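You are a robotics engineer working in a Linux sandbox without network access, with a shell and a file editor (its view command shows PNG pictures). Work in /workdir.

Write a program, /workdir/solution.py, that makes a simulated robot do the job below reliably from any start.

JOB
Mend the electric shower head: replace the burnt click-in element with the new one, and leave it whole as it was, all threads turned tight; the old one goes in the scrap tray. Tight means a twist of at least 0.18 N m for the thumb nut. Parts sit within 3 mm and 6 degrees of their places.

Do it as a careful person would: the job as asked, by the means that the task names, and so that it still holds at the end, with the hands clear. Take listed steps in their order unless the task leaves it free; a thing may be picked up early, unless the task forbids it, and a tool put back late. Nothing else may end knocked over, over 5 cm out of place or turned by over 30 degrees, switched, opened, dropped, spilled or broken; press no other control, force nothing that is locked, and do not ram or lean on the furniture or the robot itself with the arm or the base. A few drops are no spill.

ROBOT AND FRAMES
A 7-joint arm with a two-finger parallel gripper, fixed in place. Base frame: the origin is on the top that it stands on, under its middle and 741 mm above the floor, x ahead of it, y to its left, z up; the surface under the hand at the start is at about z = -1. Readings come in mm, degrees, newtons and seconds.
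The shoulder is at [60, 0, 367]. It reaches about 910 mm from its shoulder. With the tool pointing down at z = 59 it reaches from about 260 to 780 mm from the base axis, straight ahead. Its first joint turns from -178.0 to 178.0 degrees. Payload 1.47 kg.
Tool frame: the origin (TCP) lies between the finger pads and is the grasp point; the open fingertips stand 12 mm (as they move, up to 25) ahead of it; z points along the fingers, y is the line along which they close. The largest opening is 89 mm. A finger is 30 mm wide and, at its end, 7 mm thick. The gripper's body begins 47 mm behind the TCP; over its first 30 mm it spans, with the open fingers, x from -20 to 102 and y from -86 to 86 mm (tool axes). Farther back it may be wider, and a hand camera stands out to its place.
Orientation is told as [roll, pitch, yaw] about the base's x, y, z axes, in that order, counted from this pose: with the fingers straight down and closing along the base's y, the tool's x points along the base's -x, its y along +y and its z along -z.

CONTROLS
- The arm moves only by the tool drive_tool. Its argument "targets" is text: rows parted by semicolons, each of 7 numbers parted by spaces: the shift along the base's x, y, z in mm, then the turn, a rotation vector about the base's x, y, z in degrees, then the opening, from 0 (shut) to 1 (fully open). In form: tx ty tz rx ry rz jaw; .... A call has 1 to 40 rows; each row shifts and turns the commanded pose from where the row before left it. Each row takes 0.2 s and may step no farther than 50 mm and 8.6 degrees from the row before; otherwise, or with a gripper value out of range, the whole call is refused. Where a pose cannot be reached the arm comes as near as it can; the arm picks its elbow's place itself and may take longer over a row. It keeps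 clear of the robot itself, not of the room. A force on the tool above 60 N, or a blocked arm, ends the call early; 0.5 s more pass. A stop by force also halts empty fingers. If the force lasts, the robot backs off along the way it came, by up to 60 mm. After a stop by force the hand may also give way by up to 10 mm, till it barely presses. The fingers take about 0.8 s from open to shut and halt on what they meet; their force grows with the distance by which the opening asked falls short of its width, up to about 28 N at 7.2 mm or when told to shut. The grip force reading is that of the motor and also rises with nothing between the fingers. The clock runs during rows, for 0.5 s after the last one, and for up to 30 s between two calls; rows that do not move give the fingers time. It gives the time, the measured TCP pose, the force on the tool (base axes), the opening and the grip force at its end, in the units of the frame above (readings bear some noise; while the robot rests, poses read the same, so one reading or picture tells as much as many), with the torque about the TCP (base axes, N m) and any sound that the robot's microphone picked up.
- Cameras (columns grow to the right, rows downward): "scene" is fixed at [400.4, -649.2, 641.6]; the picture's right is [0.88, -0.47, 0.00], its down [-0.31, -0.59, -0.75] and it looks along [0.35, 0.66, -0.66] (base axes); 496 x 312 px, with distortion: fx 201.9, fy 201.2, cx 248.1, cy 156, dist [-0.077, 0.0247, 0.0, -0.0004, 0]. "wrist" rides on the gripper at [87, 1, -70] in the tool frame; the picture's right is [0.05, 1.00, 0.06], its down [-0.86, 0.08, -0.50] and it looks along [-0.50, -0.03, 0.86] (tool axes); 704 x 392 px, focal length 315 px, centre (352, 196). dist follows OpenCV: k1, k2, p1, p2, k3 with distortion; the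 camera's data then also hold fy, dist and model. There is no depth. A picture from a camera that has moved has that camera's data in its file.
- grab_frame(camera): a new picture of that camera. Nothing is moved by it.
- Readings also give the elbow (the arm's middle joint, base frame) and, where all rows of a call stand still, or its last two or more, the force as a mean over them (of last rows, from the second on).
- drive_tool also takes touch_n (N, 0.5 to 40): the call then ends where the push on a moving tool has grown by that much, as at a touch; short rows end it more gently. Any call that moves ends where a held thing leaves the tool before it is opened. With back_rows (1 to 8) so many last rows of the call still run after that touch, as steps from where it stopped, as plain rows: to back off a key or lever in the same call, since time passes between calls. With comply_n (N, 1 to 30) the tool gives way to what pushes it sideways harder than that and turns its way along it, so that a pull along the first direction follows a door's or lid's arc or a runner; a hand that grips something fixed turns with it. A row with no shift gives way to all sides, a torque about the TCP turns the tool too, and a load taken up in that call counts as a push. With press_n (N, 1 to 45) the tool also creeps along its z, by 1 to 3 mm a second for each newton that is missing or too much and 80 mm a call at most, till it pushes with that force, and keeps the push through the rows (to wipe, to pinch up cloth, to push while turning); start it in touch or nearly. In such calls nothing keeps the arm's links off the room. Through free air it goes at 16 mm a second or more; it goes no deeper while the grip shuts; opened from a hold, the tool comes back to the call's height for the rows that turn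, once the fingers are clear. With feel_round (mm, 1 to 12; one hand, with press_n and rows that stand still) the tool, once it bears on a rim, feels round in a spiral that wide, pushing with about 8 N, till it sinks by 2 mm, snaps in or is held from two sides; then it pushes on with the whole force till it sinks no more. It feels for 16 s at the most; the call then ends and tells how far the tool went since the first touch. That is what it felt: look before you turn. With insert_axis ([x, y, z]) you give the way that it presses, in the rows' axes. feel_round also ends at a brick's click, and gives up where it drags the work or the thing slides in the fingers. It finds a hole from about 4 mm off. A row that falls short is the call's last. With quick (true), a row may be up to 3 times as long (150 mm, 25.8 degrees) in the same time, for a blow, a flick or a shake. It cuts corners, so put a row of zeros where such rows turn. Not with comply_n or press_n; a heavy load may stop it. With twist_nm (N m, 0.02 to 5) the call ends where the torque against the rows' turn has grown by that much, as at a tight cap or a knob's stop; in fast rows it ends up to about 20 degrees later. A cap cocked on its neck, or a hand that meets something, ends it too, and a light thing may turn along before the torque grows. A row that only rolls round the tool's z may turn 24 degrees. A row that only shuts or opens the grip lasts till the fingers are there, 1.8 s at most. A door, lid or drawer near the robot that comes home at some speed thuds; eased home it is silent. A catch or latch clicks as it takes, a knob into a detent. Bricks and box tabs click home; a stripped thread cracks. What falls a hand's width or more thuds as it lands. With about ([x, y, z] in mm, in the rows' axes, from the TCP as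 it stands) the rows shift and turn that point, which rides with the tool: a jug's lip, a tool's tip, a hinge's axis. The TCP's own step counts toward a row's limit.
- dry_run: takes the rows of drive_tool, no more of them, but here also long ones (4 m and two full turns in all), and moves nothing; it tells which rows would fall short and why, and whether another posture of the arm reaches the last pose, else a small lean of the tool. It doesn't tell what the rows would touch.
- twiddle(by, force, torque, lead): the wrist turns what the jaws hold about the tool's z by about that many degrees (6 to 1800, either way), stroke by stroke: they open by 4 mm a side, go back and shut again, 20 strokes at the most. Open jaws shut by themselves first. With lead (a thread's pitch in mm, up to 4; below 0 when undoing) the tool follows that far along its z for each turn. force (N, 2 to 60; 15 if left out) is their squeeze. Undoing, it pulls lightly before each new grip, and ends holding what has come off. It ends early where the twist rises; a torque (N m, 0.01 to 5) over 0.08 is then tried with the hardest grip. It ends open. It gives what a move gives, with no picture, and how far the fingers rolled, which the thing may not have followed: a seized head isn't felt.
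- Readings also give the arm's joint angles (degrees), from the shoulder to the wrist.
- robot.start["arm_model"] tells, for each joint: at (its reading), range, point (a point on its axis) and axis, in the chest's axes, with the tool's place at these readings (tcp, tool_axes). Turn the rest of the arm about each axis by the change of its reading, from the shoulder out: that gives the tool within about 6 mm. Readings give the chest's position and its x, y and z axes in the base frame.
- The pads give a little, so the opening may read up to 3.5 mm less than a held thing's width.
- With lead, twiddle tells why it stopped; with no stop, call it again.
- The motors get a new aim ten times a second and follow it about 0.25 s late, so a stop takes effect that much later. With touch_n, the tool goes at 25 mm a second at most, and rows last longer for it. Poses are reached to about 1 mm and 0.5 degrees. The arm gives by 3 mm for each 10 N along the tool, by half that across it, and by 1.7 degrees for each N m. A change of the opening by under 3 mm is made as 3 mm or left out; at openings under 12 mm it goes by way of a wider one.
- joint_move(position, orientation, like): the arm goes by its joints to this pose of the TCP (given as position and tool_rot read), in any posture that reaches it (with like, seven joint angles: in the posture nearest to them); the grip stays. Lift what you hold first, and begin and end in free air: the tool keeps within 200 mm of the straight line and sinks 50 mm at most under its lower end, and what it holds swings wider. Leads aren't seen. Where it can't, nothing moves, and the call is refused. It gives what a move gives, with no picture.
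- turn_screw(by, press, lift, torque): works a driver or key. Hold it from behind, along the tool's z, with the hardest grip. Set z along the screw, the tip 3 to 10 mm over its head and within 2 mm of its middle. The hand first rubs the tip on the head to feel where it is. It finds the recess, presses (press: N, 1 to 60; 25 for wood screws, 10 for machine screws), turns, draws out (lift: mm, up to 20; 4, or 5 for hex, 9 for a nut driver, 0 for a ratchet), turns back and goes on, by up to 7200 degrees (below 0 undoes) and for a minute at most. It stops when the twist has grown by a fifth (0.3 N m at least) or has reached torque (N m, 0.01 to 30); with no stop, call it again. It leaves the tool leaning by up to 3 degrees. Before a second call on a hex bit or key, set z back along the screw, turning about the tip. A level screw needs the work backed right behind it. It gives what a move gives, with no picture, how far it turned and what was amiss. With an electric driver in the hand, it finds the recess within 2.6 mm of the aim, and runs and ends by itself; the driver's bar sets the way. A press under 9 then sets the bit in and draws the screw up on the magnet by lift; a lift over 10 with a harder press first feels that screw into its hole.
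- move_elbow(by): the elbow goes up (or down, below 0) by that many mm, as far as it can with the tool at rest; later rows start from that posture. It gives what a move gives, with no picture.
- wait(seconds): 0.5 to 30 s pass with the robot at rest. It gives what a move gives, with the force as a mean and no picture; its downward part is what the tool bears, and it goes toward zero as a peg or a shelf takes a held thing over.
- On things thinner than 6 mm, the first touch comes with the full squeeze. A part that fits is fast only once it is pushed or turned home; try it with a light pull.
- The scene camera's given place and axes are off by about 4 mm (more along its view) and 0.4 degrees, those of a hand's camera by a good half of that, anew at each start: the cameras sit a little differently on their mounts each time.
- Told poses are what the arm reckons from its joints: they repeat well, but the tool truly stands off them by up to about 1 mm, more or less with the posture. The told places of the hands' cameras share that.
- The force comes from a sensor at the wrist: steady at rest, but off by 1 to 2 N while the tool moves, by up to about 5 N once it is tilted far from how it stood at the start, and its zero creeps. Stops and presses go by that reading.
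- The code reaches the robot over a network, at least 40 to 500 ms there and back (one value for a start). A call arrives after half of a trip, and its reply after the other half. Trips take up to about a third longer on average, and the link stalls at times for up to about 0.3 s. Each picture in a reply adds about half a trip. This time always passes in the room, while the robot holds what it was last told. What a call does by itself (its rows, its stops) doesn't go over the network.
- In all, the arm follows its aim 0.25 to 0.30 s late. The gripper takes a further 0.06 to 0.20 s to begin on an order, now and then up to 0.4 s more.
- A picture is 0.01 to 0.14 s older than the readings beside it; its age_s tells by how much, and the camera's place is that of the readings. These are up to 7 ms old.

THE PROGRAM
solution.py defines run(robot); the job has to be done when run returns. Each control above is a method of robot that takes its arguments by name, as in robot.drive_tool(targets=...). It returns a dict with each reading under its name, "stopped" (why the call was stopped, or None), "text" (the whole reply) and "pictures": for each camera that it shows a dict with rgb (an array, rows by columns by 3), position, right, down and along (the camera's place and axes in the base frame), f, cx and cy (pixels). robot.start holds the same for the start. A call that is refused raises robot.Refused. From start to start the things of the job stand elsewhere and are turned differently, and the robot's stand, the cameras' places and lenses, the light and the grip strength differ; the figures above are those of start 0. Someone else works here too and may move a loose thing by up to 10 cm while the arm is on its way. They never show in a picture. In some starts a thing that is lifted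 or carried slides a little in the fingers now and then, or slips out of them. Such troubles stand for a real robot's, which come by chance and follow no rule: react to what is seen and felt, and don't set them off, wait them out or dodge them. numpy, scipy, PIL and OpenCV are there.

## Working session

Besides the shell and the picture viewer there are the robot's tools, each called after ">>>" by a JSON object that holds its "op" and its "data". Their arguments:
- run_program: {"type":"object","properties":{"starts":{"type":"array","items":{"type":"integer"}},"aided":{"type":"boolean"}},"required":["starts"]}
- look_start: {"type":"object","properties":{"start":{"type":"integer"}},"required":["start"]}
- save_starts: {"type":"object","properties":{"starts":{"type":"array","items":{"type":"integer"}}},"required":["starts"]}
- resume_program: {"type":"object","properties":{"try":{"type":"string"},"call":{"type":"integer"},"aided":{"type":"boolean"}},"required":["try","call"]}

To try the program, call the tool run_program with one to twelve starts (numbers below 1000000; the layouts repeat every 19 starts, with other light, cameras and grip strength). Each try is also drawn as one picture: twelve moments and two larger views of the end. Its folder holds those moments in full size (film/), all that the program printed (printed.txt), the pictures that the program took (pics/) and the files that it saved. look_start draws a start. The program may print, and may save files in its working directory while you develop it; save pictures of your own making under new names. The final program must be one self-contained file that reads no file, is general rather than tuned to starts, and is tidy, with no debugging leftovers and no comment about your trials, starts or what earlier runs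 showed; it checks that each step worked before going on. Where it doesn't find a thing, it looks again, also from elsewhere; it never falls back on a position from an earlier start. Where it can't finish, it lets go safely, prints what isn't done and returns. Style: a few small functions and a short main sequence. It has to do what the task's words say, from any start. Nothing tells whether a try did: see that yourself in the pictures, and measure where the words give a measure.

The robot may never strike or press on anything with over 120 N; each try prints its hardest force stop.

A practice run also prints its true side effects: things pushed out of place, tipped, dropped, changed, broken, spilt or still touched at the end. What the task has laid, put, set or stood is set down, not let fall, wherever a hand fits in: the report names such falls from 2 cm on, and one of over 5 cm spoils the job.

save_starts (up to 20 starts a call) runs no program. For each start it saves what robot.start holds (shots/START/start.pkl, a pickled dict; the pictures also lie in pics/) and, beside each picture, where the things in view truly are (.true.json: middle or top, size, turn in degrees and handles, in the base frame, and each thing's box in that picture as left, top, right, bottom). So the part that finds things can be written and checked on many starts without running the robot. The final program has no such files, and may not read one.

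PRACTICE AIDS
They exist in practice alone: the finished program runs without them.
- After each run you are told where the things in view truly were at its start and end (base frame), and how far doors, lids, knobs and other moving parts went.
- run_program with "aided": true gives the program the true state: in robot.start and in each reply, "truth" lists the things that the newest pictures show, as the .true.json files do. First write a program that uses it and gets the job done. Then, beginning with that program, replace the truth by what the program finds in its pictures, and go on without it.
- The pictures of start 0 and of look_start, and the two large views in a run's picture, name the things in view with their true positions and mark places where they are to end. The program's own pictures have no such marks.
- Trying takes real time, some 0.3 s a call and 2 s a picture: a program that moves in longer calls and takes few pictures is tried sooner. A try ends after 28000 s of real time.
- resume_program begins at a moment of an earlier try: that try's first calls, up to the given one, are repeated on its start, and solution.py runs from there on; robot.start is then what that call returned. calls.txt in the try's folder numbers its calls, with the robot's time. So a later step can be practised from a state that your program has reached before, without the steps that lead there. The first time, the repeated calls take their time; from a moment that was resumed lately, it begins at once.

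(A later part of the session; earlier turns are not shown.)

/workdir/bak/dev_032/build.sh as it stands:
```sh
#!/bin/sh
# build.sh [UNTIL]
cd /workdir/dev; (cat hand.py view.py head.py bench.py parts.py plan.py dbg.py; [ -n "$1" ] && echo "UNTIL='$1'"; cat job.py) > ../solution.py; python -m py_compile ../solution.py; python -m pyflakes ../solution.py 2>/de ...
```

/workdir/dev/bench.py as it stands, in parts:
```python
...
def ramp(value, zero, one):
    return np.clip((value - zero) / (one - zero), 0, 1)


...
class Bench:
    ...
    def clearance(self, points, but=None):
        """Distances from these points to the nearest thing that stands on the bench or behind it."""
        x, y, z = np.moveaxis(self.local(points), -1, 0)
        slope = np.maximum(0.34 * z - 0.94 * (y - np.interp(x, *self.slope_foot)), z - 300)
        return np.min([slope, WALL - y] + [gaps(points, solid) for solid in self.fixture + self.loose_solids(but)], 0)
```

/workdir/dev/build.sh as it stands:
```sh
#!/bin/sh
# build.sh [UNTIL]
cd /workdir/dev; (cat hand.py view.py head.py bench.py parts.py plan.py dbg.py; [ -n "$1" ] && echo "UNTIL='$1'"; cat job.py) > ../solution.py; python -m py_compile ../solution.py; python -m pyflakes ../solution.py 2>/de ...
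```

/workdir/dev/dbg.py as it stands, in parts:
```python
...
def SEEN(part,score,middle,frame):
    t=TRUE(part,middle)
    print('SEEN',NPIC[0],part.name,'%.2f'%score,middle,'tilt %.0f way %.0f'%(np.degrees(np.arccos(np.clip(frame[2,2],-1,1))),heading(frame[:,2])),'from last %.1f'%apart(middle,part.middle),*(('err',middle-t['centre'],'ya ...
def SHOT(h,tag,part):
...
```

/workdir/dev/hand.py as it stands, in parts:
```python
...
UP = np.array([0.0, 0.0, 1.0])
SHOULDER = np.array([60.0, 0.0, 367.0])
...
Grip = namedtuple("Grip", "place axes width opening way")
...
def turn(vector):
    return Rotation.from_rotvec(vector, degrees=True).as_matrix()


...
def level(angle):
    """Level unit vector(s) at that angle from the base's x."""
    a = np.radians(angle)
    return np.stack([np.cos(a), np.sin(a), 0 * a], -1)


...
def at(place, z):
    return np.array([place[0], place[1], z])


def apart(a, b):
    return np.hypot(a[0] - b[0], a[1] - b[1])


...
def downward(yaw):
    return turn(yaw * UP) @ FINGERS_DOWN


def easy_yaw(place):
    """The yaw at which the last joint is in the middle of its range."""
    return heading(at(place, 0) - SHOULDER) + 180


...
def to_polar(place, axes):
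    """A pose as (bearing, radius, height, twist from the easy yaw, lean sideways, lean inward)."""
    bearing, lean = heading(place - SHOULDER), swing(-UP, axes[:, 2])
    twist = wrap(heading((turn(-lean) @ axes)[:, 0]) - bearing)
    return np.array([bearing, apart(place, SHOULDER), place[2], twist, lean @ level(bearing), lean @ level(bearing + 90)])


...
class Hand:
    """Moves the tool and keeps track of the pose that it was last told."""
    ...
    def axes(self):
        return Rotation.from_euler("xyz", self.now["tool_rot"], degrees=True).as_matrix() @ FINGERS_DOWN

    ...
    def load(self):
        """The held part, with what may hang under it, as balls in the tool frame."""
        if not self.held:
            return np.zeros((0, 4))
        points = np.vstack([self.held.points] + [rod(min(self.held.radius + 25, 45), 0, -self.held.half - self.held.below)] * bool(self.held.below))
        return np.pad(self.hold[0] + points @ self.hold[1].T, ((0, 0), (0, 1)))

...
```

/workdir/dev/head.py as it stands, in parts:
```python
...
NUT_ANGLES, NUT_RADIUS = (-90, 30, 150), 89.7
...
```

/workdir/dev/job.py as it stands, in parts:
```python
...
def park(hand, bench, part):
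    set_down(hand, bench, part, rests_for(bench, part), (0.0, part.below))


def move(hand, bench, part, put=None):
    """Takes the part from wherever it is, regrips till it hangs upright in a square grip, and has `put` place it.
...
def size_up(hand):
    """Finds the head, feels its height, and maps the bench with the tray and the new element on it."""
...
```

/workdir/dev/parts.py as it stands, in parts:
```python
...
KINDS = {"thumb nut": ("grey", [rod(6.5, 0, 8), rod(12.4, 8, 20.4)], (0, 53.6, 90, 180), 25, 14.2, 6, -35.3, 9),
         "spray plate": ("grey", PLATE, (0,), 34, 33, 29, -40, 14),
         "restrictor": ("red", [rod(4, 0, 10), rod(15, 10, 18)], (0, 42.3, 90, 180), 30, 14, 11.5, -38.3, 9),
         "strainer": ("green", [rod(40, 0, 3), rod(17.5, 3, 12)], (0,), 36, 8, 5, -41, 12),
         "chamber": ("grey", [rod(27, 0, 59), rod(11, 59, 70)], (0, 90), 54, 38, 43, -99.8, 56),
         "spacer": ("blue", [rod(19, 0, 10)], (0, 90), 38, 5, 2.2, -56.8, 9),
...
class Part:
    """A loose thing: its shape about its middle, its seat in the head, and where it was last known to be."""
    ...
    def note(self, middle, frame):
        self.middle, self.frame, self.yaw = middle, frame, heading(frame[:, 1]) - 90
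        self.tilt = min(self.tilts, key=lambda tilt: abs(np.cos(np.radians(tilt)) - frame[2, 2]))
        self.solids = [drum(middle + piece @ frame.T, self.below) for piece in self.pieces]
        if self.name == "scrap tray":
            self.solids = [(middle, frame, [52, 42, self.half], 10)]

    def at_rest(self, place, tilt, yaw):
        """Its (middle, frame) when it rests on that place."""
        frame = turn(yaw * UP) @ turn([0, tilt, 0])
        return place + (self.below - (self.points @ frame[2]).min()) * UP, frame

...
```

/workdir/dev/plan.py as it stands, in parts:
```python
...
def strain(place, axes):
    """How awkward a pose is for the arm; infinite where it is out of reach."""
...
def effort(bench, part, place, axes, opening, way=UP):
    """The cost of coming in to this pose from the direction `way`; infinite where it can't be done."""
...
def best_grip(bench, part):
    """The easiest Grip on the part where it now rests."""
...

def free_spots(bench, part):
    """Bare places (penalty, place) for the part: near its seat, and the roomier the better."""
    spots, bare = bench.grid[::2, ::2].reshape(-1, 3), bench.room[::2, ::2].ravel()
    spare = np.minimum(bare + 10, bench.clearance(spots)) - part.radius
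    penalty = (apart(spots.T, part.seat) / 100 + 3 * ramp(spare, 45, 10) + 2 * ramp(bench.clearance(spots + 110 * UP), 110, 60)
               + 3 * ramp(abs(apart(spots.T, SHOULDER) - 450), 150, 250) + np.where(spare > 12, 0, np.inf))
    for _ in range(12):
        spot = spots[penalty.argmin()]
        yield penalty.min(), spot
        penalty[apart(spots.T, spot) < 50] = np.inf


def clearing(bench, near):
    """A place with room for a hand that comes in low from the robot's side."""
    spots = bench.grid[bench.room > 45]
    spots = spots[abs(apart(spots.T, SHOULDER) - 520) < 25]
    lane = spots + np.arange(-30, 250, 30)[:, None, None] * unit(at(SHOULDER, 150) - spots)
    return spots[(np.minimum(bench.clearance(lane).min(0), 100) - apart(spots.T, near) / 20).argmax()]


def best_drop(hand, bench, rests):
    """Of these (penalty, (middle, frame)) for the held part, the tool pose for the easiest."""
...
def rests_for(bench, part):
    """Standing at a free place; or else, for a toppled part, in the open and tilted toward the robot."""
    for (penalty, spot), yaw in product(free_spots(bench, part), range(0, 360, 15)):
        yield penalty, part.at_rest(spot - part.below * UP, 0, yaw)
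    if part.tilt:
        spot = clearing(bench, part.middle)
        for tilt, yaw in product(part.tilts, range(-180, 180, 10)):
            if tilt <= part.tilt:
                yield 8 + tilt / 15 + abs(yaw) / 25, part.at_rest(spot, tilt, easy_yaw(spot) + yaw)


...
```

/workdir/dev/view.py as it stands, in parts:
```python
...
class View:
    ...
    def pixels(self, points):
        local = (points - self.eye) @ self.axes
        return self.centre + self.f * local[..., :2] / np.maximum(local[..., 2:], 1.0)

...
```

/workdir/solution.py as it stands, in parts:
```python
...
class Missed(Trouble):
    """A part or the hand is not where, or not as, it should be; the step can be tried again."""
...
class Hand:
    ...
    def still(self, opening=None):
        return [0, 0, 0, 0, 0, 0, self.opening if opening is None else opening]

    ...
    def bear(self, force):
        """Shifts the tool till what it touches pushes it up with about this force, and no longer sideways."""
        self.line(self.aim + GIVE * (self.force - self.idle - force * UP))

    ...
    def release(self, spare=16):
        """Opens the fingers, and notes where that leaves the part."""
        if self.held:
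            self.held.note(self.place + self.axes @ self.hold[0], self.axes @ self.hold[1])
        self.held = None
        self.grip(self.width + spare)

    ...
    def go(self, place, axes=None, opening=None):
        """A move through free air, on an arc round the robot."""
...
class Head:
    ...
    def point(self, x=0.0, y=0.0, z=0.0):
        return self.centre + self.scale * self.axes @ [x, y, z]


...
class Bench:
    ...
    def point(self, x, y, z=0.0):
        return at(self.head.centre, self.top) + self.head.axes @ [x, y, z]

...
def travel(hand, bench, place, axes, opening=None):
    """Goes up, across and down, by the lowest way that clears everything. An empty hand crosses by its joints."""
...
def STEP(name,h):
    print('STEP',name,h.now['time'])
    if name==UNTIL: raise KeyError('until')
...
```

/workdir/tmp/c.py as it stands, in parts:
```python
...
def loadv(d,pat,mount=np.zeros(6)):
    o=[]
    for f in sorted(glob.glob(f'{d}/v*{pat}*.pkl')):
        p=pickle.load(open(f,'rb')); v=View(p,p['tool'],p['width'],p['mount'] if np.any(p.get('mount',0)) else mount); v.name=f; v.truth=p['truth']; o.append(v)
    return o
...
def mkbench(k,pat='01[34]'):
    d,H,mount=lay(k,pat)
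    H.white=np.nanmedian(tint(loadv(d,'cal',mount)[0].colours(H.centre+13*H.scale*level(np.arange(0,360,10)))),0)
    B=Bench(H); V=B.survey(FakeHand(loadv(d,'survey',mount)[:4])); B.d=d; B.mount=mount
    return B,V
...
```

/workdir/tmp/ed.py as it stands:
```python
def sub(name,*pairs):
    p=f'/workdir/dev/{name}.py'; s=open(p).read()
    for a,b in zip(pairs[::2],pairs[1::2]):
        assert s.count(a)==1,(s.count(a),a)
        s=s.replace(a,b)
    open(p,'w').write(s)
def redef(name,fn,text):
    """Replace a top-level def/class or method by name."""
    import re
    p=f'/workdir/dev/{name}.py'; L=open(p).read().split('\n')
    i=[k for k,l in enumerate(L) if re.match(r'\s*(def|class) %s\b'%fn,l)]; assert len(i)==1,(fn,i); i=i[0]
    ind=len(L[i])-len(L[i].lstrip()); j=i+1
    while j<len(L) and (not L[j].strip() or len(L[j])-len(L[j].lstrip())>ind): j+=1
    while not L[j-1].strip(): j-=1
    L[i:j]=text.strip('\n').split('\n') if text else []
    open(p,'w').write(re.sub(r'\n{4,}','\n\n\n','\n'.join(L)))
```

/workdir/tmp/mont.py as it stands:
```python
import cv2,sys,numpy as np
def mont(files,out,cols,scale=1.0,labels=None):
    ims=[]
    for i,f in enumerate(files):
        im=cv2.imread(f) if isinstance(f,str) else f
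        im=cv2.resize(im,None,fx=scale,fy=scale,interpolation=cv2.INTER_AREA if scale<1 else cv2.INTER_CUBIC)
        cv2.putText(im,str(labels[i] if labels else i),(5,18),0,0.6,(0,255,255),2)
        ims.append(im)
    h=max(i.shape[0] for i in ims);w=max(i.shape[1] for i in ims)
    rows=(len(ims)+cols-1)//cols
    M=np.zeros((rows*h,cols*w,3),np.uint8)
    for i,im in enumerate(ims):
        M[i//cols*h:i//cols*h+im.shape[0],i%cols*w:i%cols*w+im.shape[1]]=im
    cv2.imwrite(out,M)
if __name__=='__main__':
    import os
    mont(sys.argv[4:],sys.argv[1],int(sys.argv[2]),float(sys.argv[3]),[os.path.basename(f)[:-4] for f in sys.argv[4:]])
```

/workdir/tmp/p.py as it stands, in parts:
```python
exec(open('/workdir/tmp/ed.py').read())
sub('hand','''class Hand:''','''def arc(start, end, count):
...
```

```bash
cd /workdir && cat > tmp/t21.py <<'E'
exec(open('/workdir/tmp/c.py').read())
R=pickle.load(open('/workdir/tmp/poses.pkl','rb')); COST=[0]
def LOG(*a): COST[0]=a[-1]
class FH:
    take=Hand.take; pose_for=Hand.pose_for
def grab(h,B,p,g):
    h.place,h.axes,h.width=g.place,g.axes,g.width; h.take(p); B.parts.discard(p)
def drop(h,B,p,rests=None):
    pl,ax=best_drop(h,B,rests or rests_for(B,p)); p.note(pl+ax@h.hold[0],ax@h.hold[1]); B.parts.add(p); h.place,h.axes=pl,ax
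def stand(h,B,p):
    o=''
    for i in range(8):
        g=best_grip(B,p)
        if not p.tilt and g.axes[2,2]<-.999: return o+'sq%.1f'%COST[0]
        q=to_polar(g.place,g.axes); o+='[%.0f g%.1f ln%.0f'%(p.tilt,COST[0],np.degrees(np.arcsin(g.axes[2,0]))); grab(h,B,p,g); drop(h,B,p); o+=' d%.1f]'%COST[0]
    return o+'LOOP'
def sq(p,tw=0): return Grip(p.seat+p.grip_height*UP,downward(easy_yaw(p.seat)+tw),p.width,p.width+16,UP)
def setup(k):
    B,V=mkbench(k); H=B.head; E=Part('new element',H); T=Part('scrap tray',H)
    E.note(*R[k][0][1:]); T.note(*R[k][1][1:]); B.parts={T,E}
    return B,H,E,T
if __name__=='__main__':
  ims=[]
  for k in map(int,sys.argv[1:]):
    t0=time.time(); B,H,E,T=setup(k); h=FH(); print(k,end=' ')
    try:
        print(stand(h,B,E),end=' | ')
        P=[Part('thumb nut',H,NUT_RADIUS*level(a)[:2]) for a in NUT_ANGLES]+[Part(n,H) for n in list(KINDS)[1:6]]
        for p in P: grab(h,B,p,sq(p)); drop(h,B,p); print('%.1f'%COST[0],end=' ')
        O=Part('burnt element',H); grab(h,B,O,sq(O)); floor=at(T.middle,B.top+3)
        drop(h,B,O,[(np.hypot(x, y) / 15, O.at_rest(floor + T.frame @ [x, y, 0], 0, yaw)) for x, y, yaw in product((0, -24, 24), (0, -16, 16), range(0, 360, 15))])
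        print('| tray %.1f off %.0f tw %.0f |'%(COST[0],apart(O.middle,T.middle),to_polar(h.place,h.axes)[3]),end=' ')
        im=np.dstack([np.minimum(B.room,10)*20]*3).astype(np.uint8); im[B.clearance(B.grid+3*UP)<1]=(0,0,255); im[B.clearance(B.grid+15*UP)<1]=(0,200,0); ims.append(im[20:-20,20:-40].transpose(1,0,2)[::-1].copy())
        for p in [E]+P[::-1]: print(stand(h,B,p),end=' '); B.parts.remove(p)
    except Trouble as e: print('TROUBLE',e,end=' ')
    print('%.0fs'%(time.time()-t0),flush=True)
  while len(ims)%5: ims.append(ims[0]*0)
  cv2.imwrite('/workdir/tmp/m%s.png'%sys.argv[1],np.vstack([np.hstack(ims[i:i+5]) for i in range(0,len(ims),5)]))
E
export OMP_NUM_THREADS=1 OPENBLAS_NUM_THREADS=1; python tmp/t21.py 0 1 2 3 4 5 6 7 8 9 > tmp/a.txt 2>&1 & OMP_NUM_THREADS=1 python tmp/t21.py 10 11 12 13 14 15 16 17 18 > tmp/b.txt 2>&1; wait; cat tmp/a.txt tmp/b.txt
```

```text
0 [94 g2.3 ln-38 d3.7]sq0.4 | 1.7 1.8 1.8 5.6 2.8 3.4 3.2 3.5 | tray 3.0 off 0 tw -18 | sq0.6 sq0.6 sq0.3 sq0.4 sq0.5 sq0.3 sq0.6 sq0.4 sq0.4 4s
1 [94 g4.1 ln0 d17.8][94 g4.1 ln0 d14.7][94 g2.3 ln60 d2.9]sq0.4 | 1.7 2.8 2.7 6.5 2.8 3.4 3.5 4.8 | tray 2.0 off 0 tw 54 | sq0.6 sq0.9 sq0.3 sq0.4 sq0.5 sq0.2 sq0.5 sq0.6 sq0.4 4s
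2 [94 g11.2 ln20 d16.0][94 g1.9 ln60 d2.8]sq0.4 | 1.7 1.8 2.6 5.4 2.8 3.5 3.4 3.1 | tray 2.6 off 0 tw 60 | sq0.6 sq0.9 sq0.3 sq0.4 sq0.5 sq0.2 sq0.9 sq0.4 sq0.5 5s
3 [94 g5.1 ln-23 d14.7][94 g3.1 ln60 d2.8]sq0.4 | 1.8 1.9 1.8 3.3 2.9 3.2 3.4 3.6 | tray 4.3 off 24 tw 17 | sq0.5 sq0.4 sq0.4 sq0.4 sq0.5 sq0.3 sq0.7 sq0.6 sq0.4 3s
4 [94 g4.2 ln-8 d14.7][94 g2.3 ln60 d2.9]sq0.4 | 1.8 2.0 3.0 5.7 2.8 2.9 3.5 3.4 | tray 1.5 off 0 tw -6 | sq0.6 sq0.7 sq0.4 sq0.4 sq0.8 sq0.3 sq0.5 sq0.7 sq0.5 4s
5 [94 g5.7 ln23 d18.6][94 g4.0 ln0 d14.6][94 g2.2 ln60 d2.8]sq0.4 | 1.7 2.2 2.2 4.4 2.9 3.4 3.6 3.7 | tray 2.7 off 0 tw 16 | sq0.6 sq0.5 sq0.5 sq0.4 sq0.6 sq0.2 sq0.6 sq0.5 sq0.4 5s
6 [94 g3.9 ln0 d17.7][94 g3.9 ln0 d14.5][94 g2.1 ln60 d2.8]sq0.4 | 1.7 1.8 2.6 5.6 3.0 3.4 3.4 3.5 | tray 1.9 off 0 tw -11 | sq0.7 sq0.6 sq0.3 sq0.4 sq0.4 sq0.3 sq0.5 sq0.5 sq0.5 4s
7 [94 g10.8 ln35 d20.4][94 g2.4 ln-38 d3.5]sq0.4 | 1.8 3.6 2.5 5.1 3.3 3.4 3.6 3.9 | tray 1.5 off 0 tw 7 | sq0.6 sq0.5 sq0.2 sq0.4 sq0.6 sq0.2 sq0.6 sq0.6 sq0.5 3s
8 [94 g7.0 ln-15 d15.3][94 g3.6 ln0 d14.5][94 g3.6 ln0 d14.5][94 g3.6 ln0 d14.5][94 g3.6 ln0 d14.5][94 g3.6 ln0 d14.5][94 g3.6 ln0 d14.5][94 g3.6 ln0 d14.5]LOOP | 1.7 1.9 1.9 5.7 2.4 2.9 3.5 3.6 | tray 4.0 off 24 tw 33 | [94 g3.8 ln0 d15.2][94 g4.3 ln0 d15.2][94 g4.3 ln0 d15.2][94 g4.3 ln0 d15.2][94 g4.3 ln0 d15.2][94 g4.3 ln0 d15.2][94 g4.3 ln0 d15.2][94 g4.3 ln0 d15.2]LOOP sq0.6 sq0.4 sq0.4 sq0.6 sq0.2 sq0.6 sq0.6 sq0.4 11s
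9 [94 g4.7 ln15 d18.2][94 g4.1 ln0 d14.7][94 g2.2 ln60 d2.8]sq0.4 | 1.7 2.0 2.2 2.8 3.1 3.6 3.4 3.6 | tray 2.8 off 0 tw 30 | sq0.5 sq0.5 sq0.6 sq0.4 sq0.5 sq0.2 sq0.7 sq0.5 sq0.4 4s
10 [94 g8.1 ln38 d15.7][94 g2.5 ln60 d3.0]sq0.5 | 1.7 3.1 2.2 TROUBLE there is no way to put the spray plate down 2s
11 [94 g5.6 ln-22 d14.6][94 g2.0 ln60 d2.4]sq0.4 | 1.7 1.8 2.0 3.5 2.7 3.1 2.7 3.4 | tray 3.2 off 0 tw -43 | sq0.6 sq0.5 sq0.4 sq0.4 sq0.4 sq0.1 sq0.8 sq0.6 sq0.5 4s
12 [94 g7.2 ln-5 d15.1][94 g1.9 ln60 d2.5]sq0.4 | 1.7 1.8 1.7 4.0 2.7 3.4 3.2 3.0 | tray 3.1 off 0 tw -42 | sq0.4 sq0.5 sq0.4 sq0.4 sq0.5 sq0.1 sq0.5 sq0.5 sq0.4 4s
13 [94 g6.3 ln45 d20.7][94 g4.7 ln-8 d15.5][94 g2.1 ln60 d3.0]sq0.4 | 1.7 3.4 2.6 5.7 3.2 4.1 3.5 3.7 | tray 2.0 off 0 tw -6 | sq0.6 sq0.5 sq0.3 sq0.4 sq0.5 sq0.2 sq0.5 sq0.6 sq0.4 4s
14 [94 g10.1 ln45 d17.4][94 g2.6 ln60 d2.7]sq0.4 | 1.7 1.9 3.0 5.6 3.0 3.5 3.6 3.9 | tray 2.1 off 0 tw 15 | sq0.4 sq0.9 sq0.3 sq0.4 sq0.4 sq0.1 sq0.5 sq0.6 sq0.5 4s
15 [94 g4.0 ln15 d18.0][94 g3.8 ln0 d14.5][94 g1.9 ln60 d2.9]sq0.5 | 1.7 2.1 1.8 5.0 3.0 3.4 3.6 3.4 | tray 1.7 off 0 tw -31 | sq0.6 sq0.8 sq0.4 sq0.4 sq0.6 sq0.2 sq0.5 sq0.4 sq0.4 4s
16 [94 g9.3 ln-15 d15.4][94 g2.7 ln60 d2.9]sq0.5 | 1.7 2.3 2.2 4.5 2.8 3.4 3.6 3.7 | tray 1.6 off 0 tw 24 | sq0.5 sq0.6 sq0.4 sq0.4 sq0.7 sq0.2 sq0.6 sq0.5 sq0.4 4s
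17 [94 g5.2 ln15 d18.4][94 g4.2 ln0 d14.8][94 g2.4 ln60 d2.9]sq0.5 | 1.7 3.2 2.3 3.9 2.5 3.5 3.7 3.7 | tray 2.3 off 0 tw -4 | sq0.5 sq0.7 sq0.4 sq0.4 sq0.7 sq0.2 sq0.6 sq0.5 sq0.4 5s
18 [94 g7.3 ln-30 d14.8][94 g2.2 ln60 d2.8]sq0.4 | 1.7 1.8 2.3 4.9 2.5 3.3 3.0 3.4 | tray 1.9 off 0 tw -5 | sq0.4 sq0.7 sq0.5 sq0.4 sq0.5 sq0.2 sq0.5 sq0.5 sq0.4 4s
```

```bash
cd /workdir && python -c "
import cv2,numpy as np
cv2.imwrite('tmp/m1.png',np.vstack([cv2.imread('tmp/m0.png'),cv2.imread('tmp/m10.png')]))"
```

```text
(no output)
```

View /workdir/tmp/m1.png

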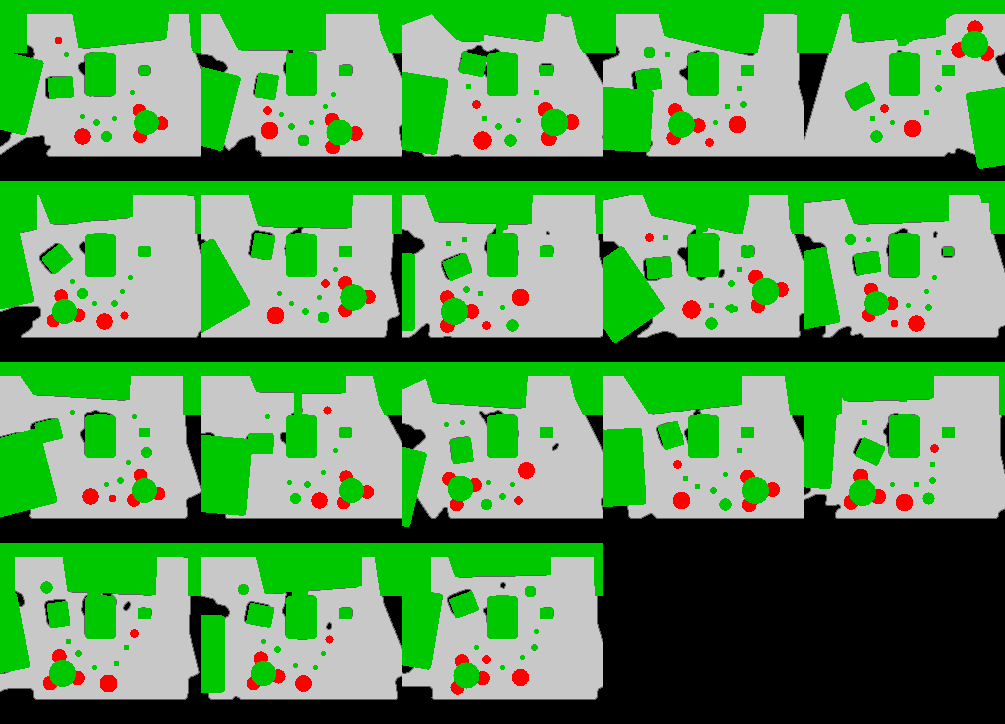

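```bash
cd /workdir && python - <<'E'
exec(open('/workdir/tmp/ed.py').read())
redef('plan','free_spots','''
def free_spots(bench, part):
    """Bare places (penalty, place) for the part: before its seat, and the roomier the better. The plate has first choice."""
    spots, bare = bench.grid[::2, ::2].reshape(-1, 3), bench.room[::2, ::2].ravel()
    spare, plate = np.minimum(bare + 10, bench.clearance(spots)) - part.radius, Part("spray plate", bench.head)
    if plate.name not in (other.name for other in bench.parts | {part}):
        spare = np.minimum(spare, apart(spots.T, next(free_spots(bench, plate))[1]) - plate.radius - part.radius)
    penalty = (apart(spots.T, part.seat - 50 * bench.head.axes[:, 1]) / 100 + 3 * ramp(abs(apart(spots.T, SHOULDER) - 450), 150, 250)
               + 3 * ramp(spare, 45, 10) + 2 * ramp(bench.clearance(spots + 110 * UP), 110, 60) + np.where(spare > 12, 0, np.inf))
    for _ in range(12):
        spot = spots[penalty.argmin()]
        yield penalty.min(), spot
        penalty[apart(spots.T, spot) < 50] = np.inf
''')
redef('plan','clearing','''
def clearing(bench, part):
    """A place near by with room for a hand that comes in low from the robot's side."""
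    def cost(spot):
        axes = turn(60 * level(easy_yaw(spot) + 90)) @ downward(easy_yaw(spot))
        return effort(bench, part, spot + 28 * UP, axes, part.width + 18) + strain(spot, downward(easy_yaw(spot))) + apart(spot, part.middle) / 500

    return min(bench.grid[::8, ::8][bench.room[::8, ::8] > 60], key=cost)
''')
sub('plan','clearing(bench, part.middle)','clearing(bench, part)')
E
export OMP_NUM_THREADS=1 OPENBLAS_NUM_THREADS=1; python tmp/t21.py 0 1 2 3 4 5 6 7 8 9 > tmp/a.txt 2>&1 & OMP_NUM_THREADS=1 python tmp/t21.py 10 11 12 13 14 15 16 17 18 > tmp/b.txt 2>&1; wait; cat tmp/a.txt tmp/b.txt | sed 's/| sq0.. sq0.. sq0.. sq0.. sq0.. sq0.. sq0.. sq0.. sq0../ok/'
```

```text
0 [94 g2.3 ln-38 d3.4]sq0.3 | 2.1 3.0 2.2 2.2 2.7 3.5 3.4 3.6 | tray 3.0 off 0 tw -18 ok 4s
1 [94 g4.1 ln0 d17.6][94 g3.8 ln0 d14.5][94 g1.7 ln60 d2.6]sq0.5 | 2.1 2.0 3.4 2.2 3.4 5.4 4.2 4.2 | tray 2.0 off 0 tw 54 | sq0.5 sq0.7 sq0.4 sq0.7 sq0.4 sq0.3 sq1.1 sq0.4 sq0.2 5s
2 [94 g11.2 ln20 d15.9][94 g1.7 ln60 d2.6]sq0.4 | 2.1 1.5 2.3 2.3 2.6 4.1 3.6 3.4 | tray 2.6 off 0 tw 60 ok 5s
3 [94 g5.1 ln-23 d15.0][94 g1.9 ln60 d2.4]sq0.4 | 2.0 1.5 2.2 2.3 2.7 3.1 3.7 3.6 | tray 4.3 off 24 tw 17 ok 4s
4 [94 g4.2 ln-8 d14.5][94 g1.8 ln60 d2.7]sq0.3 | 2.3 2.0 2.9 2.3 3.2 3.3 3.5 4.1 | tray 1.5 off 0 tw -6 ok 4s
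5 [94 g5.7 ln23 d18.6][94 g3.9 ln0 d14.5][94 g1.9 ln60 d2.7]sq0.6 | 1.5 1.8 2.9 2.2 2.8 4.3 3.7 3.7 | tray 2.7 off 0 tw 16 ok 5s
6 [94 g3.9 ln0 d17.6][94 g3.8 ln0 d14.4][94 g1.9 ln60 d2.4]sq0.4 | 1.8 1.6 3.2 2.3 2.8 3.6 3.4 3.8 | tray 1.9 off 0 tw -11 ok 4s
7 [94 g10.8 ln35 d16.8][94 g1.7 ln60 d3.9]sq0.4 | 2.2 3.8 2.6 2.3 3.1 3.8 4.3 4.5 | tray 1.5 off 0 tw 7 ok 4s
8 [94 g7.0 ln-15 d15.2][94 g1.8 ln60 d2.8]sq0.4 | 1.7 2.5 2.1 2.3 3.0 4.0 4.6 4.3 | tray 4.0 off 24 tw 33 | sq0.4 sq0.6 sq1.1 sq0.5 sq0.8 sq0.2 sq0.6 sq0.2 sq0.3 4s
9 [94 g4.7 ln15 d18.0][94 g3.9 ln0 d14.5][94 g1.8 ln60 d2.8]sq0.4 | 2.0 2.1 2.5 2.2 2.9 3.8 3.2 3.5 | tray 2.8 off 0 tw 30 ok 4s
10 [94 g8.1 ln38 d14.9][94 g1.7 ln60 d3.0]sq0.3 | 1.4 3.1 2.6 2.2 2.9 4.2 3.4 3.6 | tray 1.7 off 0 tw 0 | sq0.5 sq0.5 sq0.4 sq0.5 sq0.5 sq0.3 sq1.0 sq0.7 sq0.4 4s
11 [94 g5.6 ln-22 d14.6][94 g2.0 ln60 d2.1]sq0.4 | 2.0 1.5 2.5 2.2 2.7 3.4 2.9 3.0 | tray 3.2 off 0 tw -43 ok 4s
12 [94 g7.2 ln-5 d15.0][94 g1.8 ln60 d2.2]sq0.4 | 2.0 1.5 2.1 2.2 2.8 3.2 3.3 3.4 | tray 3.1 off 0 tw -42 ok 4s
13 [94 g6.3 ln45 d20.5][94 g3.6 ln-38 d4.1]sq0.4 | 2.3 3.6 2.7 2.2 2.9 3.8 4.4 4.3 | tray 2.0 off 0 tw -6 ok 4s
14 [94 g10.1 ln45 d17.3][94 g1.8 ln60 d2.3]sq0.4 | 2.0 1.9 3.7 2.3 3.0 3.3 4.0 4.1 | tray 2.1 off 0 tw 15 ok 4s
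15 [94 g4.0 ln15 d18.1][94 g3.7 ln0 d14.4][94 g1.8 ln60 d2.5]sq0.5 | 1.9 2.0 2.1 2.3 3.0 4.4 4.4 4.0 | tray 1.7 off 0 tw -31 ok 4s
16 [94 g9.3 ln-15 d15.2][94 g1.8 ln60 d3.0]sq0.4 | 2.1 2.2 2.3 2.4 3.4 4.0 3.9 3.8 | tray 1.6 off 0 tw 24 ok 4s
17 [94 g5.2 ln15 d18.0][94 g3.8 ln0 d14.5][94 g1.7 ln60 d2.6]sq0.4 | 2.2 2.6 2.0 2.2 3.1 4.1 4.0 3.9 | tray 2.3 off 0 tw -4 ok 5s
18 [94 g7.3 ln-30 d15.2][94 g1.8 ln60 d2.6]sq0.4 | 2.0 1.9 2.5 2.3 2.9 3.8 3.4 3.7 | tray 1.9 off 0 tw -5 ok 4s
```

```bash
cd /workdir
cat > dev/slip.py <<'E'

RNG=np.random.default_rng(int(_time.time()*1000)%100000); ARMED=[None]
_drive=Hand.drive
def drive(self,rows,**o):
    """drops the held part once it has been carried ARMED mm"""
    if self.held and self.opening==0 and ARMED[0] is not None and not o:
        rows=np.array(rows,float); way=np.cumsum(np.linalg.norm(rows[:,:3],axis=1))
        if way[-1]>20:
            if way[-1]>ARMED[0]:
                i=int(np.argmax(way>ARMED[0])); ARMED[0]=None; part=self.held
                rows=rows[:i+2]; rows[i:,6]=self.width+10
                print('EMULATED SLIP',part.name)
                self.held=None; _drive(self,rows); _drive(self,[self.still(0)]); self.held=part
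                raise Missed('emulated slip')
            ARMED[0]-=way[-1]
    return _drive(self,rows,**o)
Hand.drive=drive
E
cat > dev/e7.py <<'E'

@safely
def run(robot):
    hand = Hand(robot)
    bench, tray, new = size_up(hand)
    nuts = [Part("thumb nut", bench.head, NUT_RADIUS * level(angle)[:2]) for angle in NUT_ANGLES]
    n=0
    def toss(hand,bench,part):
        if once:
            once.pop(); p=bench.point(RNG.uniform(-60,150),-110,150); travel(hand,bench,p,downward(easy_yaw(p)))
            ARMED[0]=RNG.uniform(5,90); p=bench.point(RNG.uniform(-60,150),-230,RNG.uniform(60,160)); hand.go(p,downward(easy_yaw(p)))
        park(hand,bench,part)
    for nut in nuts:
        try:
            while n<6:
                n+=1; once=[1]; STEP('toss',hand); move(hand,bench,nut,toss)
        except Trouble as t:
            print('TROUBLE',t); hand.release()
E
dev/build.sh; cat dev/slip.py dev/e7.py >> solution.py; cat tmp/sum.sh
```

```text
1317 ../solution.py
#!/bin/bash
# sum.sh RUN regex [cut]
for d in $(ls -d /workdir/runs/$1_start* | sort -V); do echo "== ${d##*_}"; grep -E "$2" $d/log.txt | cut -c1-${3:-150}; done
```

>>> {"op": "run_program", "data": {"starts": [0,8], "aided": true}}

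```text
start 0: the program ran to its end; ended at 1344 s after 949 calls; force stops 0; side effects: sh nut2 on the floor; picture: runs/034_start0/film.png
truly, at the start (base frame, mm): spray plate middle [458.0, 193.0, 113.0], turned 14.0 degrees; new element middle [572.0, -3.0, 12.0], turned -66.0 degrees; thumb nut middle [475.0, 124.0, 108.0], turned 142.0 degrees; thumb nut middle [518.0, 274.0, 108.0], turned 14.0 degrees; thumb nut middle [367.0, 237.0, 108.0], turned -135.0 degrees; scrap tray top [270.0, 131.0, 3.0], turned 17.0 degrees; leaflet middle [485.0, 507.0, 129.0], turned 20.0 degrees; scrap tray middle [270.0, 131.0, 14.0], turned 17.0 degrees
truly, at the end (base frame, mm): spray plate middle [458.0, 193.0, 113.0], turned 14.0 degrees; new element middle [601.0, -4.0, 12.0], turned 21.0 degrees; thumb nut middle [581.0, -166.0, 12.0], turned -28.0 degrees; thumb nut middle [622.0, -128.0, 12.0], turned 18.0 degrees; scrap tray top [270.0, 131.0, 3.0], turned 17.0 degrees; scrap tray middle [270.0, 131.0, 14.0], turned 17.0 degrees

start 8: the program ran to its end; ended at 1335 s after 851 calls; force stops 1, the hardest at 73 N; side effects: none; picture: runs/034_start8/film.png
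truly, at the start (base frame, mm): spray plate middle [432.0, -79.0, 116.0], turned -35.0 degrees; new element middle [488.0, -165.0, 7.0], turned 36.0 degrees; thumb nut middle [388.0, -144.0, 112.0], turned 14.0 degrees; thumb nut middle [544.0, -70.0, 112.0], turned 7.0 degrees; thumb nut middle [402.0, 28.0, 112.0], turned -162.0 degrees; scrap tray top [245.0, 37.0, -3.0], turned 151.0 degrees; leaflet middle [596.0, 175.0, 130.0], turned -47.0 degrees; scrap tray middle [245.0, 37.0, 8.0], turned 151.0 degrees
truly, at the end (base frame, mm): spray plate middle [433.0, -80.0, 116.0], turned -35.0 degrees; thumb nut middle [426.0, -438.0, 4.0], turned -41.0 degrees; thumb nut middle [278.0, -369.0, 6.0], turned -141.0 degrees; scrap tray top [245.0, 37.0, -3.0], turned 151.0 degrees
```

```bash
cd /workdir && tmp/sum.sh 034 '^(STEP|SEEN|SHOT|fits|Trying|TROUBLE|grip cost|set down|Trace|wide|rough)' 130 | sed 's/thumb nut/nut/; s/new element/el/; s/  */ /g; s/from last/fl/' | head -150
```

```text
== start0
SEEN 13 scrap tray 0.97 [268.75 131.1 13.74] tilt 0 way 0 fl 1.4 err [-1.25 0.1 -0.26] yaw 17.0 tilt 0
rough 0.78 [572.64 -1.98 12.24]
fits {0: 0.432, 94: 0.839}
SEEN 15 el 0.84 [572.64 -1.98 12.24] tilt 94 way -67 fl 0.9 err [0.64 1.02 0.24] yaw -66.0 tilt 94
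STEP toss 55.6
Trying again: emulated slip
rough 0.81 [647.27 -6.81 10.62]
rough 0.51 [ 637.27 -112.06 10.62]
rough 0.0 [ 503.27 -246.06 9.52]
wide nut 0.86 [344.02 140.15 9.52]
rough 0.82 [302.52 57.65 10.62]
rough 0.69 [337.27 -21.35 10.62]
rough 0.81 [ 343.52 -126.1 11.74]
wide nut 0.97 [530.87 125.5 11.74]
rough 0.97 [530.12 129.75 10.62]
fits {0: 0.852, 54: 0.86, 90: 0.853, 180: 0.819}
SEEN 25 nut 0.86 [529.62 125.5 10.62] tilt 54 way 87 fl 61.7 err [-0.38 -2.5 -1.38] yaw -44.0 tilt 90
grip cost nut 9.36
SEEN 26 nut 0.31 [527.62 125.5 10.62] tilt 54 way 87 fl 2.0 err [-2.38 -2.5 -1.38] yaw -44.0 tilt 90
Trying again: the nut has moved
SEEN 27 nut 0.97 [529.12 125.5 10.62] tilt 54 way 99 fl 0.5 err [-0.88 -2.5 -1.38] yaw -44.0 tilt 90
grip cost nut 7.95
SEEN 28 nut 0.94 [530.12 125.5 10.62] tilt 54 way 99 fl 1.0 err [ 0.12 -2.5 -1.38] yaw -44.0 tilt 90
Trying again: the nut slipped out of the fingers
rough 0.97 [508.89 -94.74 10.62]
rough 0.98 [509.39 -95.99 9.52]
fits {0: 0.914, 54: 0.945, 90: 0.941, 180: 0.941}
SEEN 31 nut 0.94 [510.64 -97.74 10.62] tilt 54 way 86 fl 58.3 err [ 0.64 -0.74 0.62] yaw 94.0 tilt 180
grip cost nut 1.35
SEEN 32 nut 0.90 [510.64 -96.74 10.62] tilt 54 way 86 fl 1.0 err [0.64 0.26 0.62] yaw 94.0 tilt 180
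set down nut 5.44
SHOT 33 parked nut true-thought [13.36 -4. -4.96] yaw 9.0 tilt 180
rough 0.99 [573.64 -95.25 9.52]
fits {0: 0.907, 54: 0.937, 90: 0.934, 180: 0.952}
SEEN 35 nut 0.95 [572.39 -95.75 9.52] tilt 180 way 169 fl 14.5 err [ 0.39 -0.75 -0.48] yaw 9.0 tilt 180
grip cost nut 7.55
SEEN 36 nut 0.99 [570.39 -93.75 9.52] tilt 180 way 169 fl 2.8 err [-1.61 1.25 -0.48] yaw 9.0 tilt 180
set down nut -0.1
SHOT 37 parked nut true-thought [-0.66 -0.54 0.54] yaw 7.0 tilt 180
SEEN 38 nut 0.98 [528.41 -98.46 9.52] tilt 180 way 168 fl 1.2 err [-0.59 0.54 -0.48] yaw 7.0 tilt 180
grip cost nut 7.44
SEEN 39 nut 0.99 [527.41 -98.46 9.52] tilt 180 way 168 fl 1.0 err [-1.59 0.54 -0.48] yaw 7.0 tilt 180
set down nut 0.0
SHOT 40 parked nut
SEEN 41 nut 0.98 [529.59 -98.78 9.52] tilt 180 way 168 fl 0.0
grip cost nut 7.44
SEEN 42 nut 0.98 [528.59 -98.78 9.52] tilt 180 way 168 fl 1.0
set down nut 0.1
SHOT 43 parked nut true-thought [ 0.56 -1.57 0.38] yaw 7.0 tilt 180
SEEN 44 nut 0.98 [529.44 -98.43 9.52] tilt 180 way 168 fl 0.0 err [-0.56 1.57 -0.48] yaw 7.0 tilt 180
grip cost nut 7.45
SEEN 45 nut 0.98 [528.44 -98.43 9.52] tilt 180 way 168 fl 1.0 err [-1.56 1.57 -0.48] yaw 7.0 tilt 180
set down nut -0.7
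SHOT 46 parked nut
SEEN 47 nut 0.98 [530.41 -99.29 9.52] tilt 180 way 168 fl 0.7
grip cost nut 7.44
SEEN 48 nut 0.99 [529.41 -99.29 9.52] tilt 180 way 168 fl 1.0
set down nut -0.2
SHOT 49 parked nut
SEEN 50 nut 0.98 [529.16 -98.59 9.52] tilt 180 way 168 fl 0.0
grip cost nut 7.44
SEEN 51 nut 0.99 [528.16 -98.59 9.52] tilt 180 way 168 fl 1.0
set down nut 0.1
SHOT 52 parked nut
SEEN 53 nut 0.98 [529.4 -98.29 9.52] tilt 180 way 168 fl 0.0
grip cost nut 7.45
SEEN 54 nut 0.99 [528.4 -98.29 9.52] tilt 180 way 168 fl 1.0
set down nut 0.0
SHOT 55 parked nut true-thought [ 0.53 -0.6 0.46] yaw 6.0 tilt 180
SEEN 56 nut 0.98 [529.47 -98.4 9.52] tilt 180 way 168 fl 0.0 err [-0.53 0.6 -0.48] yaw 6.0 tilt 180
grip cost nut 7.45
SEEN 57 nut 0.99 [528.47 -98.4 9.52] tilt 180 way 168 fl 1.0 err [-1.53 0.6 -0.48] yaw 6.0 tilt 180
Trying again: the nut slipped out of the fingers
set down nut 15.7
SHOT 58 parked nut true-thought [ 5.17 -1.56 -15.22] yaw 5.0 tilt 180
rough 0.98 [ 536.83 -100.44 9.52]
fits {0: 0.908, 54: 0.941, 90: 0.939, 180: 0.946}
SEEN 60 nut 0.95 [ 535.08 -100.44 9.52] tilt 180 way 168 fl 5.6 err [ 0.08 -0.44 -0.48] yaw 5.0 tilt 180
grip cost nut 7.45
SEEN 61 nut 0.99 [534.08 -99.44 9.52] tilt 180 way 168 fl 1.4 err [-0.92 0.56 -0.48] yaw 5.0 tilt 180
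set down nut -0.2
SHOT 62 parked nut
SEEN 63 nut 0.98 [528.72 -98.7 9.52] tilt 180 way 168 fl 0.5
grip cost nut 7.44
SEEN 64 nut 0.99 [527.72 -98.7 9.52] tilt 180 way 168 fl 1.0
TROUBLE the nut could not be brought to its place
STEP toss 420.2
Trying again: emulated slip
rough 0.94 [547.18 -53. 10.62]
rough 0.99 [548.43 -53.75 9.52]
fits {0: 0.913, 54: 0.941, 90: 0.943, 180: 0.959}
SEEN 67 nut 0.96 [547.68 -53.25 9.52] tilt 180 way 174 fl 81.3
grip cost nut 9.18
SEEN 68 nut 0.99 [546.68 -53.25 9.52] tilt 180 way 174 fl 1.0
set down nut -0.0
SHOT 69 parked nut true-thought [ 0.73 -1.42 0.49] yaw -26.0 tilt 180
SEEN 70 nut 0.98 [529.77 -98.58 9.52] tilt 180 way 168 fl 0.5 err [-0.23 1.42 -0.48] yaw -26.0 tilt 180
grip cost nut 7.45
SEEN 71 nut 0.99 [528.77 -98.58 9.52] tilt 180 way 168 fl 1.0 err [-1.23 1.42 -0.48] yaw -26.0 tilt 180
set down nut 0.0
SHOT 72 parked nut true-thought [ 0.42 -0.78 0.48] yaw -27.0 tilt 180
SEEN 73 nut 0.98 [529.08 -98.22 9.52] tilt 180 way 168 fl 0.5 err [-0.92 0.78 -0.48] yaw -27.0 tilt 180
grip cost nut 7.45
SEEN 74 nut 0.99 [529.08 -98.22 9.52] tilt 180 way 168 fl 0.0 err [-0.92 0.78 -0.48] yaw -27.0 tilt 180
set down nut -0.1
SHOT 75 parked nut true-thought [ 0.48 -0.95 0.57] yaw -27.0 tilt 180
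SEEN 76 nut 0.98 [530.02 -99.05 9.52] tilt 180 way 168 fl 0.5 err [ 0.02 0.95 -0.48] yaw -27.0 tilt 180
grip cost nut 7.44
SEEN 77 nut 0.99 [529.02 -99.05 9.52] tilt 180 way 168 fl 1.0 err [-0.98 0.95 -0.48] yaw -27.0 tilt 180
set down nut -0.0
SHOT 78 parked nut true-thought [ 0.56 -1.32 0.48] yaw -27.0 tilt 180
SEEN 79 nut 0.98 [529.44 -98.68 9.52] tilt 180 way 168 fl 0.0 err [-0.56 1.32 -0.48] yaw -27.0 tilt 180
grip cost nut 7.44
SEEN 80 nut 0.98 [528.44 -98.68 9.52] tilt 180 way 168 fl 1.0 err [-1.56 1.32 -0.48] yaw -27.0 tilt 180
set down nut -0.0
SHOT 81 parked nut
SEEN 82 nut 0.98 [529.89 -98.95 9.52] tilt 180 way 168 fl 0.5
grip cost nut 7.44
SEEN 83 nut 0.99 [528.89 -98.95 9.52] tilt 180 way 168 fl 1.0
set down nut 0.0
SHOT 84 parked nut true-thought [ 0.13 -1.34 0.47] yaw -27.0 tilt 180
SEEN 85 nut 0.98 [529.87 -98.66 9.52] tilt 180 way 168 fl 0.0 err [-0.13 1.34 -0.48] yaw -27.0 tilt 180
grip cost nut 7.45
SEEN 86 nut 0.98 [528.87 -98.66 9.52] tilt 180 way 168 fl 1.0 err [-1.13 1.34 -0.48] yaw -27.0 tilt 180
set down nut -0.2
SHOT 87 parked nut true-thought [ 0.09 -0.82 0.68] yaw -27.0 tilt 180
SEEN 88 nut 0.98 [529.41 -98.68 9.52] tilt 180 way 168 fl 0.7 err [-0.59 0.32 -0.48] yaw -27.0 tilt 180
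grip cost nut 7.44
SEEN 89 nut 0.99 [529.41 -98.68 9.52] tilt 180 way 168 fl 0.0 err [-0.59 0.32 -0.48] yaw -27.0 tilt 180
set down nut 0.1
SHOT 90 parked nut
SEEN 91 nut 0.98 [530.12 -98.55 9.52] tilt 180 way 168 fl 0.0
grip cost nut 7.45
SEEN 92 nut 0.99 [529.12 -98.55 9.52] tilt 180 way 168 fl 1.0
set down nut -0.1
SHOT 93 parked nut
SEEN 94 nut 0.98 [529.8 -98.3 9.52] tilt 180 way 168 fl 0.0
grip cost nut 7.45
SEEN 95 nut 0.99 [528.8 -98.3 9.52] tilt 180 way 168 fl 1.0
set down nut -0.1
SHOT 96 parked nut true-thought [ 0.47 -1.34 0.58] yaw -27.0 tilt 180
SEEN 97 nut 0.98 [529.53 -98.66 9.52] tilt 180 way 168 fl 0.0 err [-0.47 1.34 -0.48] yaw -27.0 tilt 180
grip cost nut 7.45
SEEN 98 nut 0.99 [528.53 -98.66 9.52] tilt 180 way 168 fl 1.0 err [-1.47 1.34 -0.48] yaw -27.0 tilt 180
Trying again: the nut slipped out of the fingers
rough 0.79 [600.72 11.64 11.74]
rough 0.83 [594.47 4.14 11.74]
fits {0: 0.651, 54: 0.658, 90: 0.672, 180: 0.574}
SEEN 101 nut 0.67 [598.97 3.64 11.74] tilt 90 way -80 fl 123.8 err [-19.03 134.64 -0.26] yaw 23.0 tilt 90
```

```bash
cd /workdir && cat > tmp/t22.py <<'E'
exec(open('/workdir/tmp/c.py').read())
d='/workdir/runs/'+sys.argv[1]; ims=[]
for n in sys.argv[3:]:
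    v=loadv(d,'%03d_'%int(n))[0]
    ts=[t for t in v.truth if sys.argv[2] in t['name'] and t['centre'][2]<40]
    t=min(ts,key=lambda t:np.linalg.norm(v.pixels(np.array(t['centre']))-v.centre)) if ts else None
    c=v.pixels(np.array(t['centre'])) if t else v.centre-[0,25]
    im=cv2.getRectSubPix(np.ascontiguousarray(v.picture['rgb'][:,:,::-1]),(90,90),tuple(map(float,c)))
    im=cv2.resize(((im/255.)**.6*255).astype(np.uint8),None,fx=2.6,fy=2.6,interpolation=cv2.INTER_CUBIC)
    cv2.putText(im,'%s t%s a%.0f'%(n,t and t['tilt'],np.degrees(np.arccos(-v.axes[2,2]))),(3,14),0,.5,(255,255,255),1); ims.append(im)
while len(ims)%4: ims.append(ims[0]*0)
cv2.imwrite('/workdir/tmp/m1.png',np.vstack([np.hstack(ims[i:i+4]) for i in range(0,len(ims),4)]))
E
python tmp/t22.py 034_start0 nut 24 25 30 31 34 35 100 101; grep -E '^(STEP|fits|Trying|TROUBLE|Trace)' -A1 runs/034_start8/log.txt | grep -vE '^(  m|--|drop)' | sed 's/thumb nut/nut/; s/new element/el/; s/  */ /g; s/from last/fl/' | cut -c1-120| head -60; grep -B6 -A2 "force on the tool\|above 60\|force stop" runs/034_start8/log.txt | cut -c1-220 | head -20
```

```text
fits {0: 0.45, 94: 0.821}
SEEN 15 el 0.82 [ 488.47 -164.86 7.62] tilt 94 way 36 fl 0.6 err [0.47 0.14 0.62] yaw 36.0 tilt 94
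STEP toss 62.5
Trying again: emulated slip
fits {0: 0.871, 54: 0.91, 90: 0.917, 180: 0.98}
SEEN 18 nut 0.98 [ 264.09 -246.31 4.6 ] tilt 180 way 130 fl 129.7 err [0.09 0.69 0.6 ] yaw -64.0 tilt 180
TROUBLE the nut could not be brought to its place
STEP toss 466.7
Trying again: emulated slip
fits {0: 0.868, 54: 0.907, 90: 0.908, 180: 0.969}
SEEN 75 nut 0.97 [ 425.45 -437.56 4.6 ] tilt 180 way 130 fl 277.4 err [-0.55 -0.56 0.6 ] yaw -65.0 tilt 180
TROUBLE the nut could not be brought to its place
STEP toss 915.5
Trying again: emulated slip
fits {0: 0.871, 54: 0.909, 90: 0.911, 180: 0.964}
SEEN 122 nut 0.96 [ 427.77 -445.28 4.6 ] tilt 180 way 130 fl 110.9 err [-0.23 -0.28 0.6 ] yaw -44.0 tilt 180
TROUBLE the nut could not be brought to its place
  m t 550.2 n 1  p 544.1 -70.2 137.2 d -0.7 -0.0 0.6 tw 120 ln 0 F 0.1 -0.1 0.4 Tz 0.0 w 26.8 j -37 24 29 124 -20 37 -106  
  m t 551.7 n 4 touch=5 p 544.6 -69.9 144.8 d -0.2 0.3 1.2 tw 120 ln 0 F 0.1 -0.3 0.0 Tz -0.02 w 26.8 j -37 23 30 123 -19 38 -107  
  m t 552.6 n 1  p 544.3 -69.9 180.0 d -0.5 0.3 0.8 tw 120 ln 0 F 0.2 -0.5 0.0 Tz -0.01 w 26.8 j -39 18 32 123 -15 42 -110  
  m t 556.8 n 17  p 368.9 -143.0 179.7 d -0.1 -0.1 0.5 tw 0 ln 0 F 0.4 -0.2 0.2 Tz 0.0 w 27.2 j -43 -9 18 154 6 35 -4  
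  m t 557.7 n 1  p 369.6 -143.2 144.3 d 0.6 -0.3 1.1 tw 0 ln 0 F 0.6 -0.2 0.8 Tz -0.01 w 27.2 j -43 -2 19 156 2 26 -1  
EMULATED SLIP thumb nut
  m t 558.8 n 2  p 373.3 -165.0 133.8 d 0.0 0.0 0.0 tw -0 ln 0 F -0.4 0.3 2.3 Tz -0.01 w 36.9 j -45 2 17 153 -1 25 1 stopped in row 2: the force on the tool passed its limit at 73 N (the readings are from after the stop)
  m t 560.3 n 1  p 373.3 -164.9 133.8 d 0.0 0.1 0.0 tw -0 ln 0 F 0.1 0.0 0.5 Tz 0.0 w 0.0 j -45 2 17 153 -1 25 1  
Trying again: emulated slip
```

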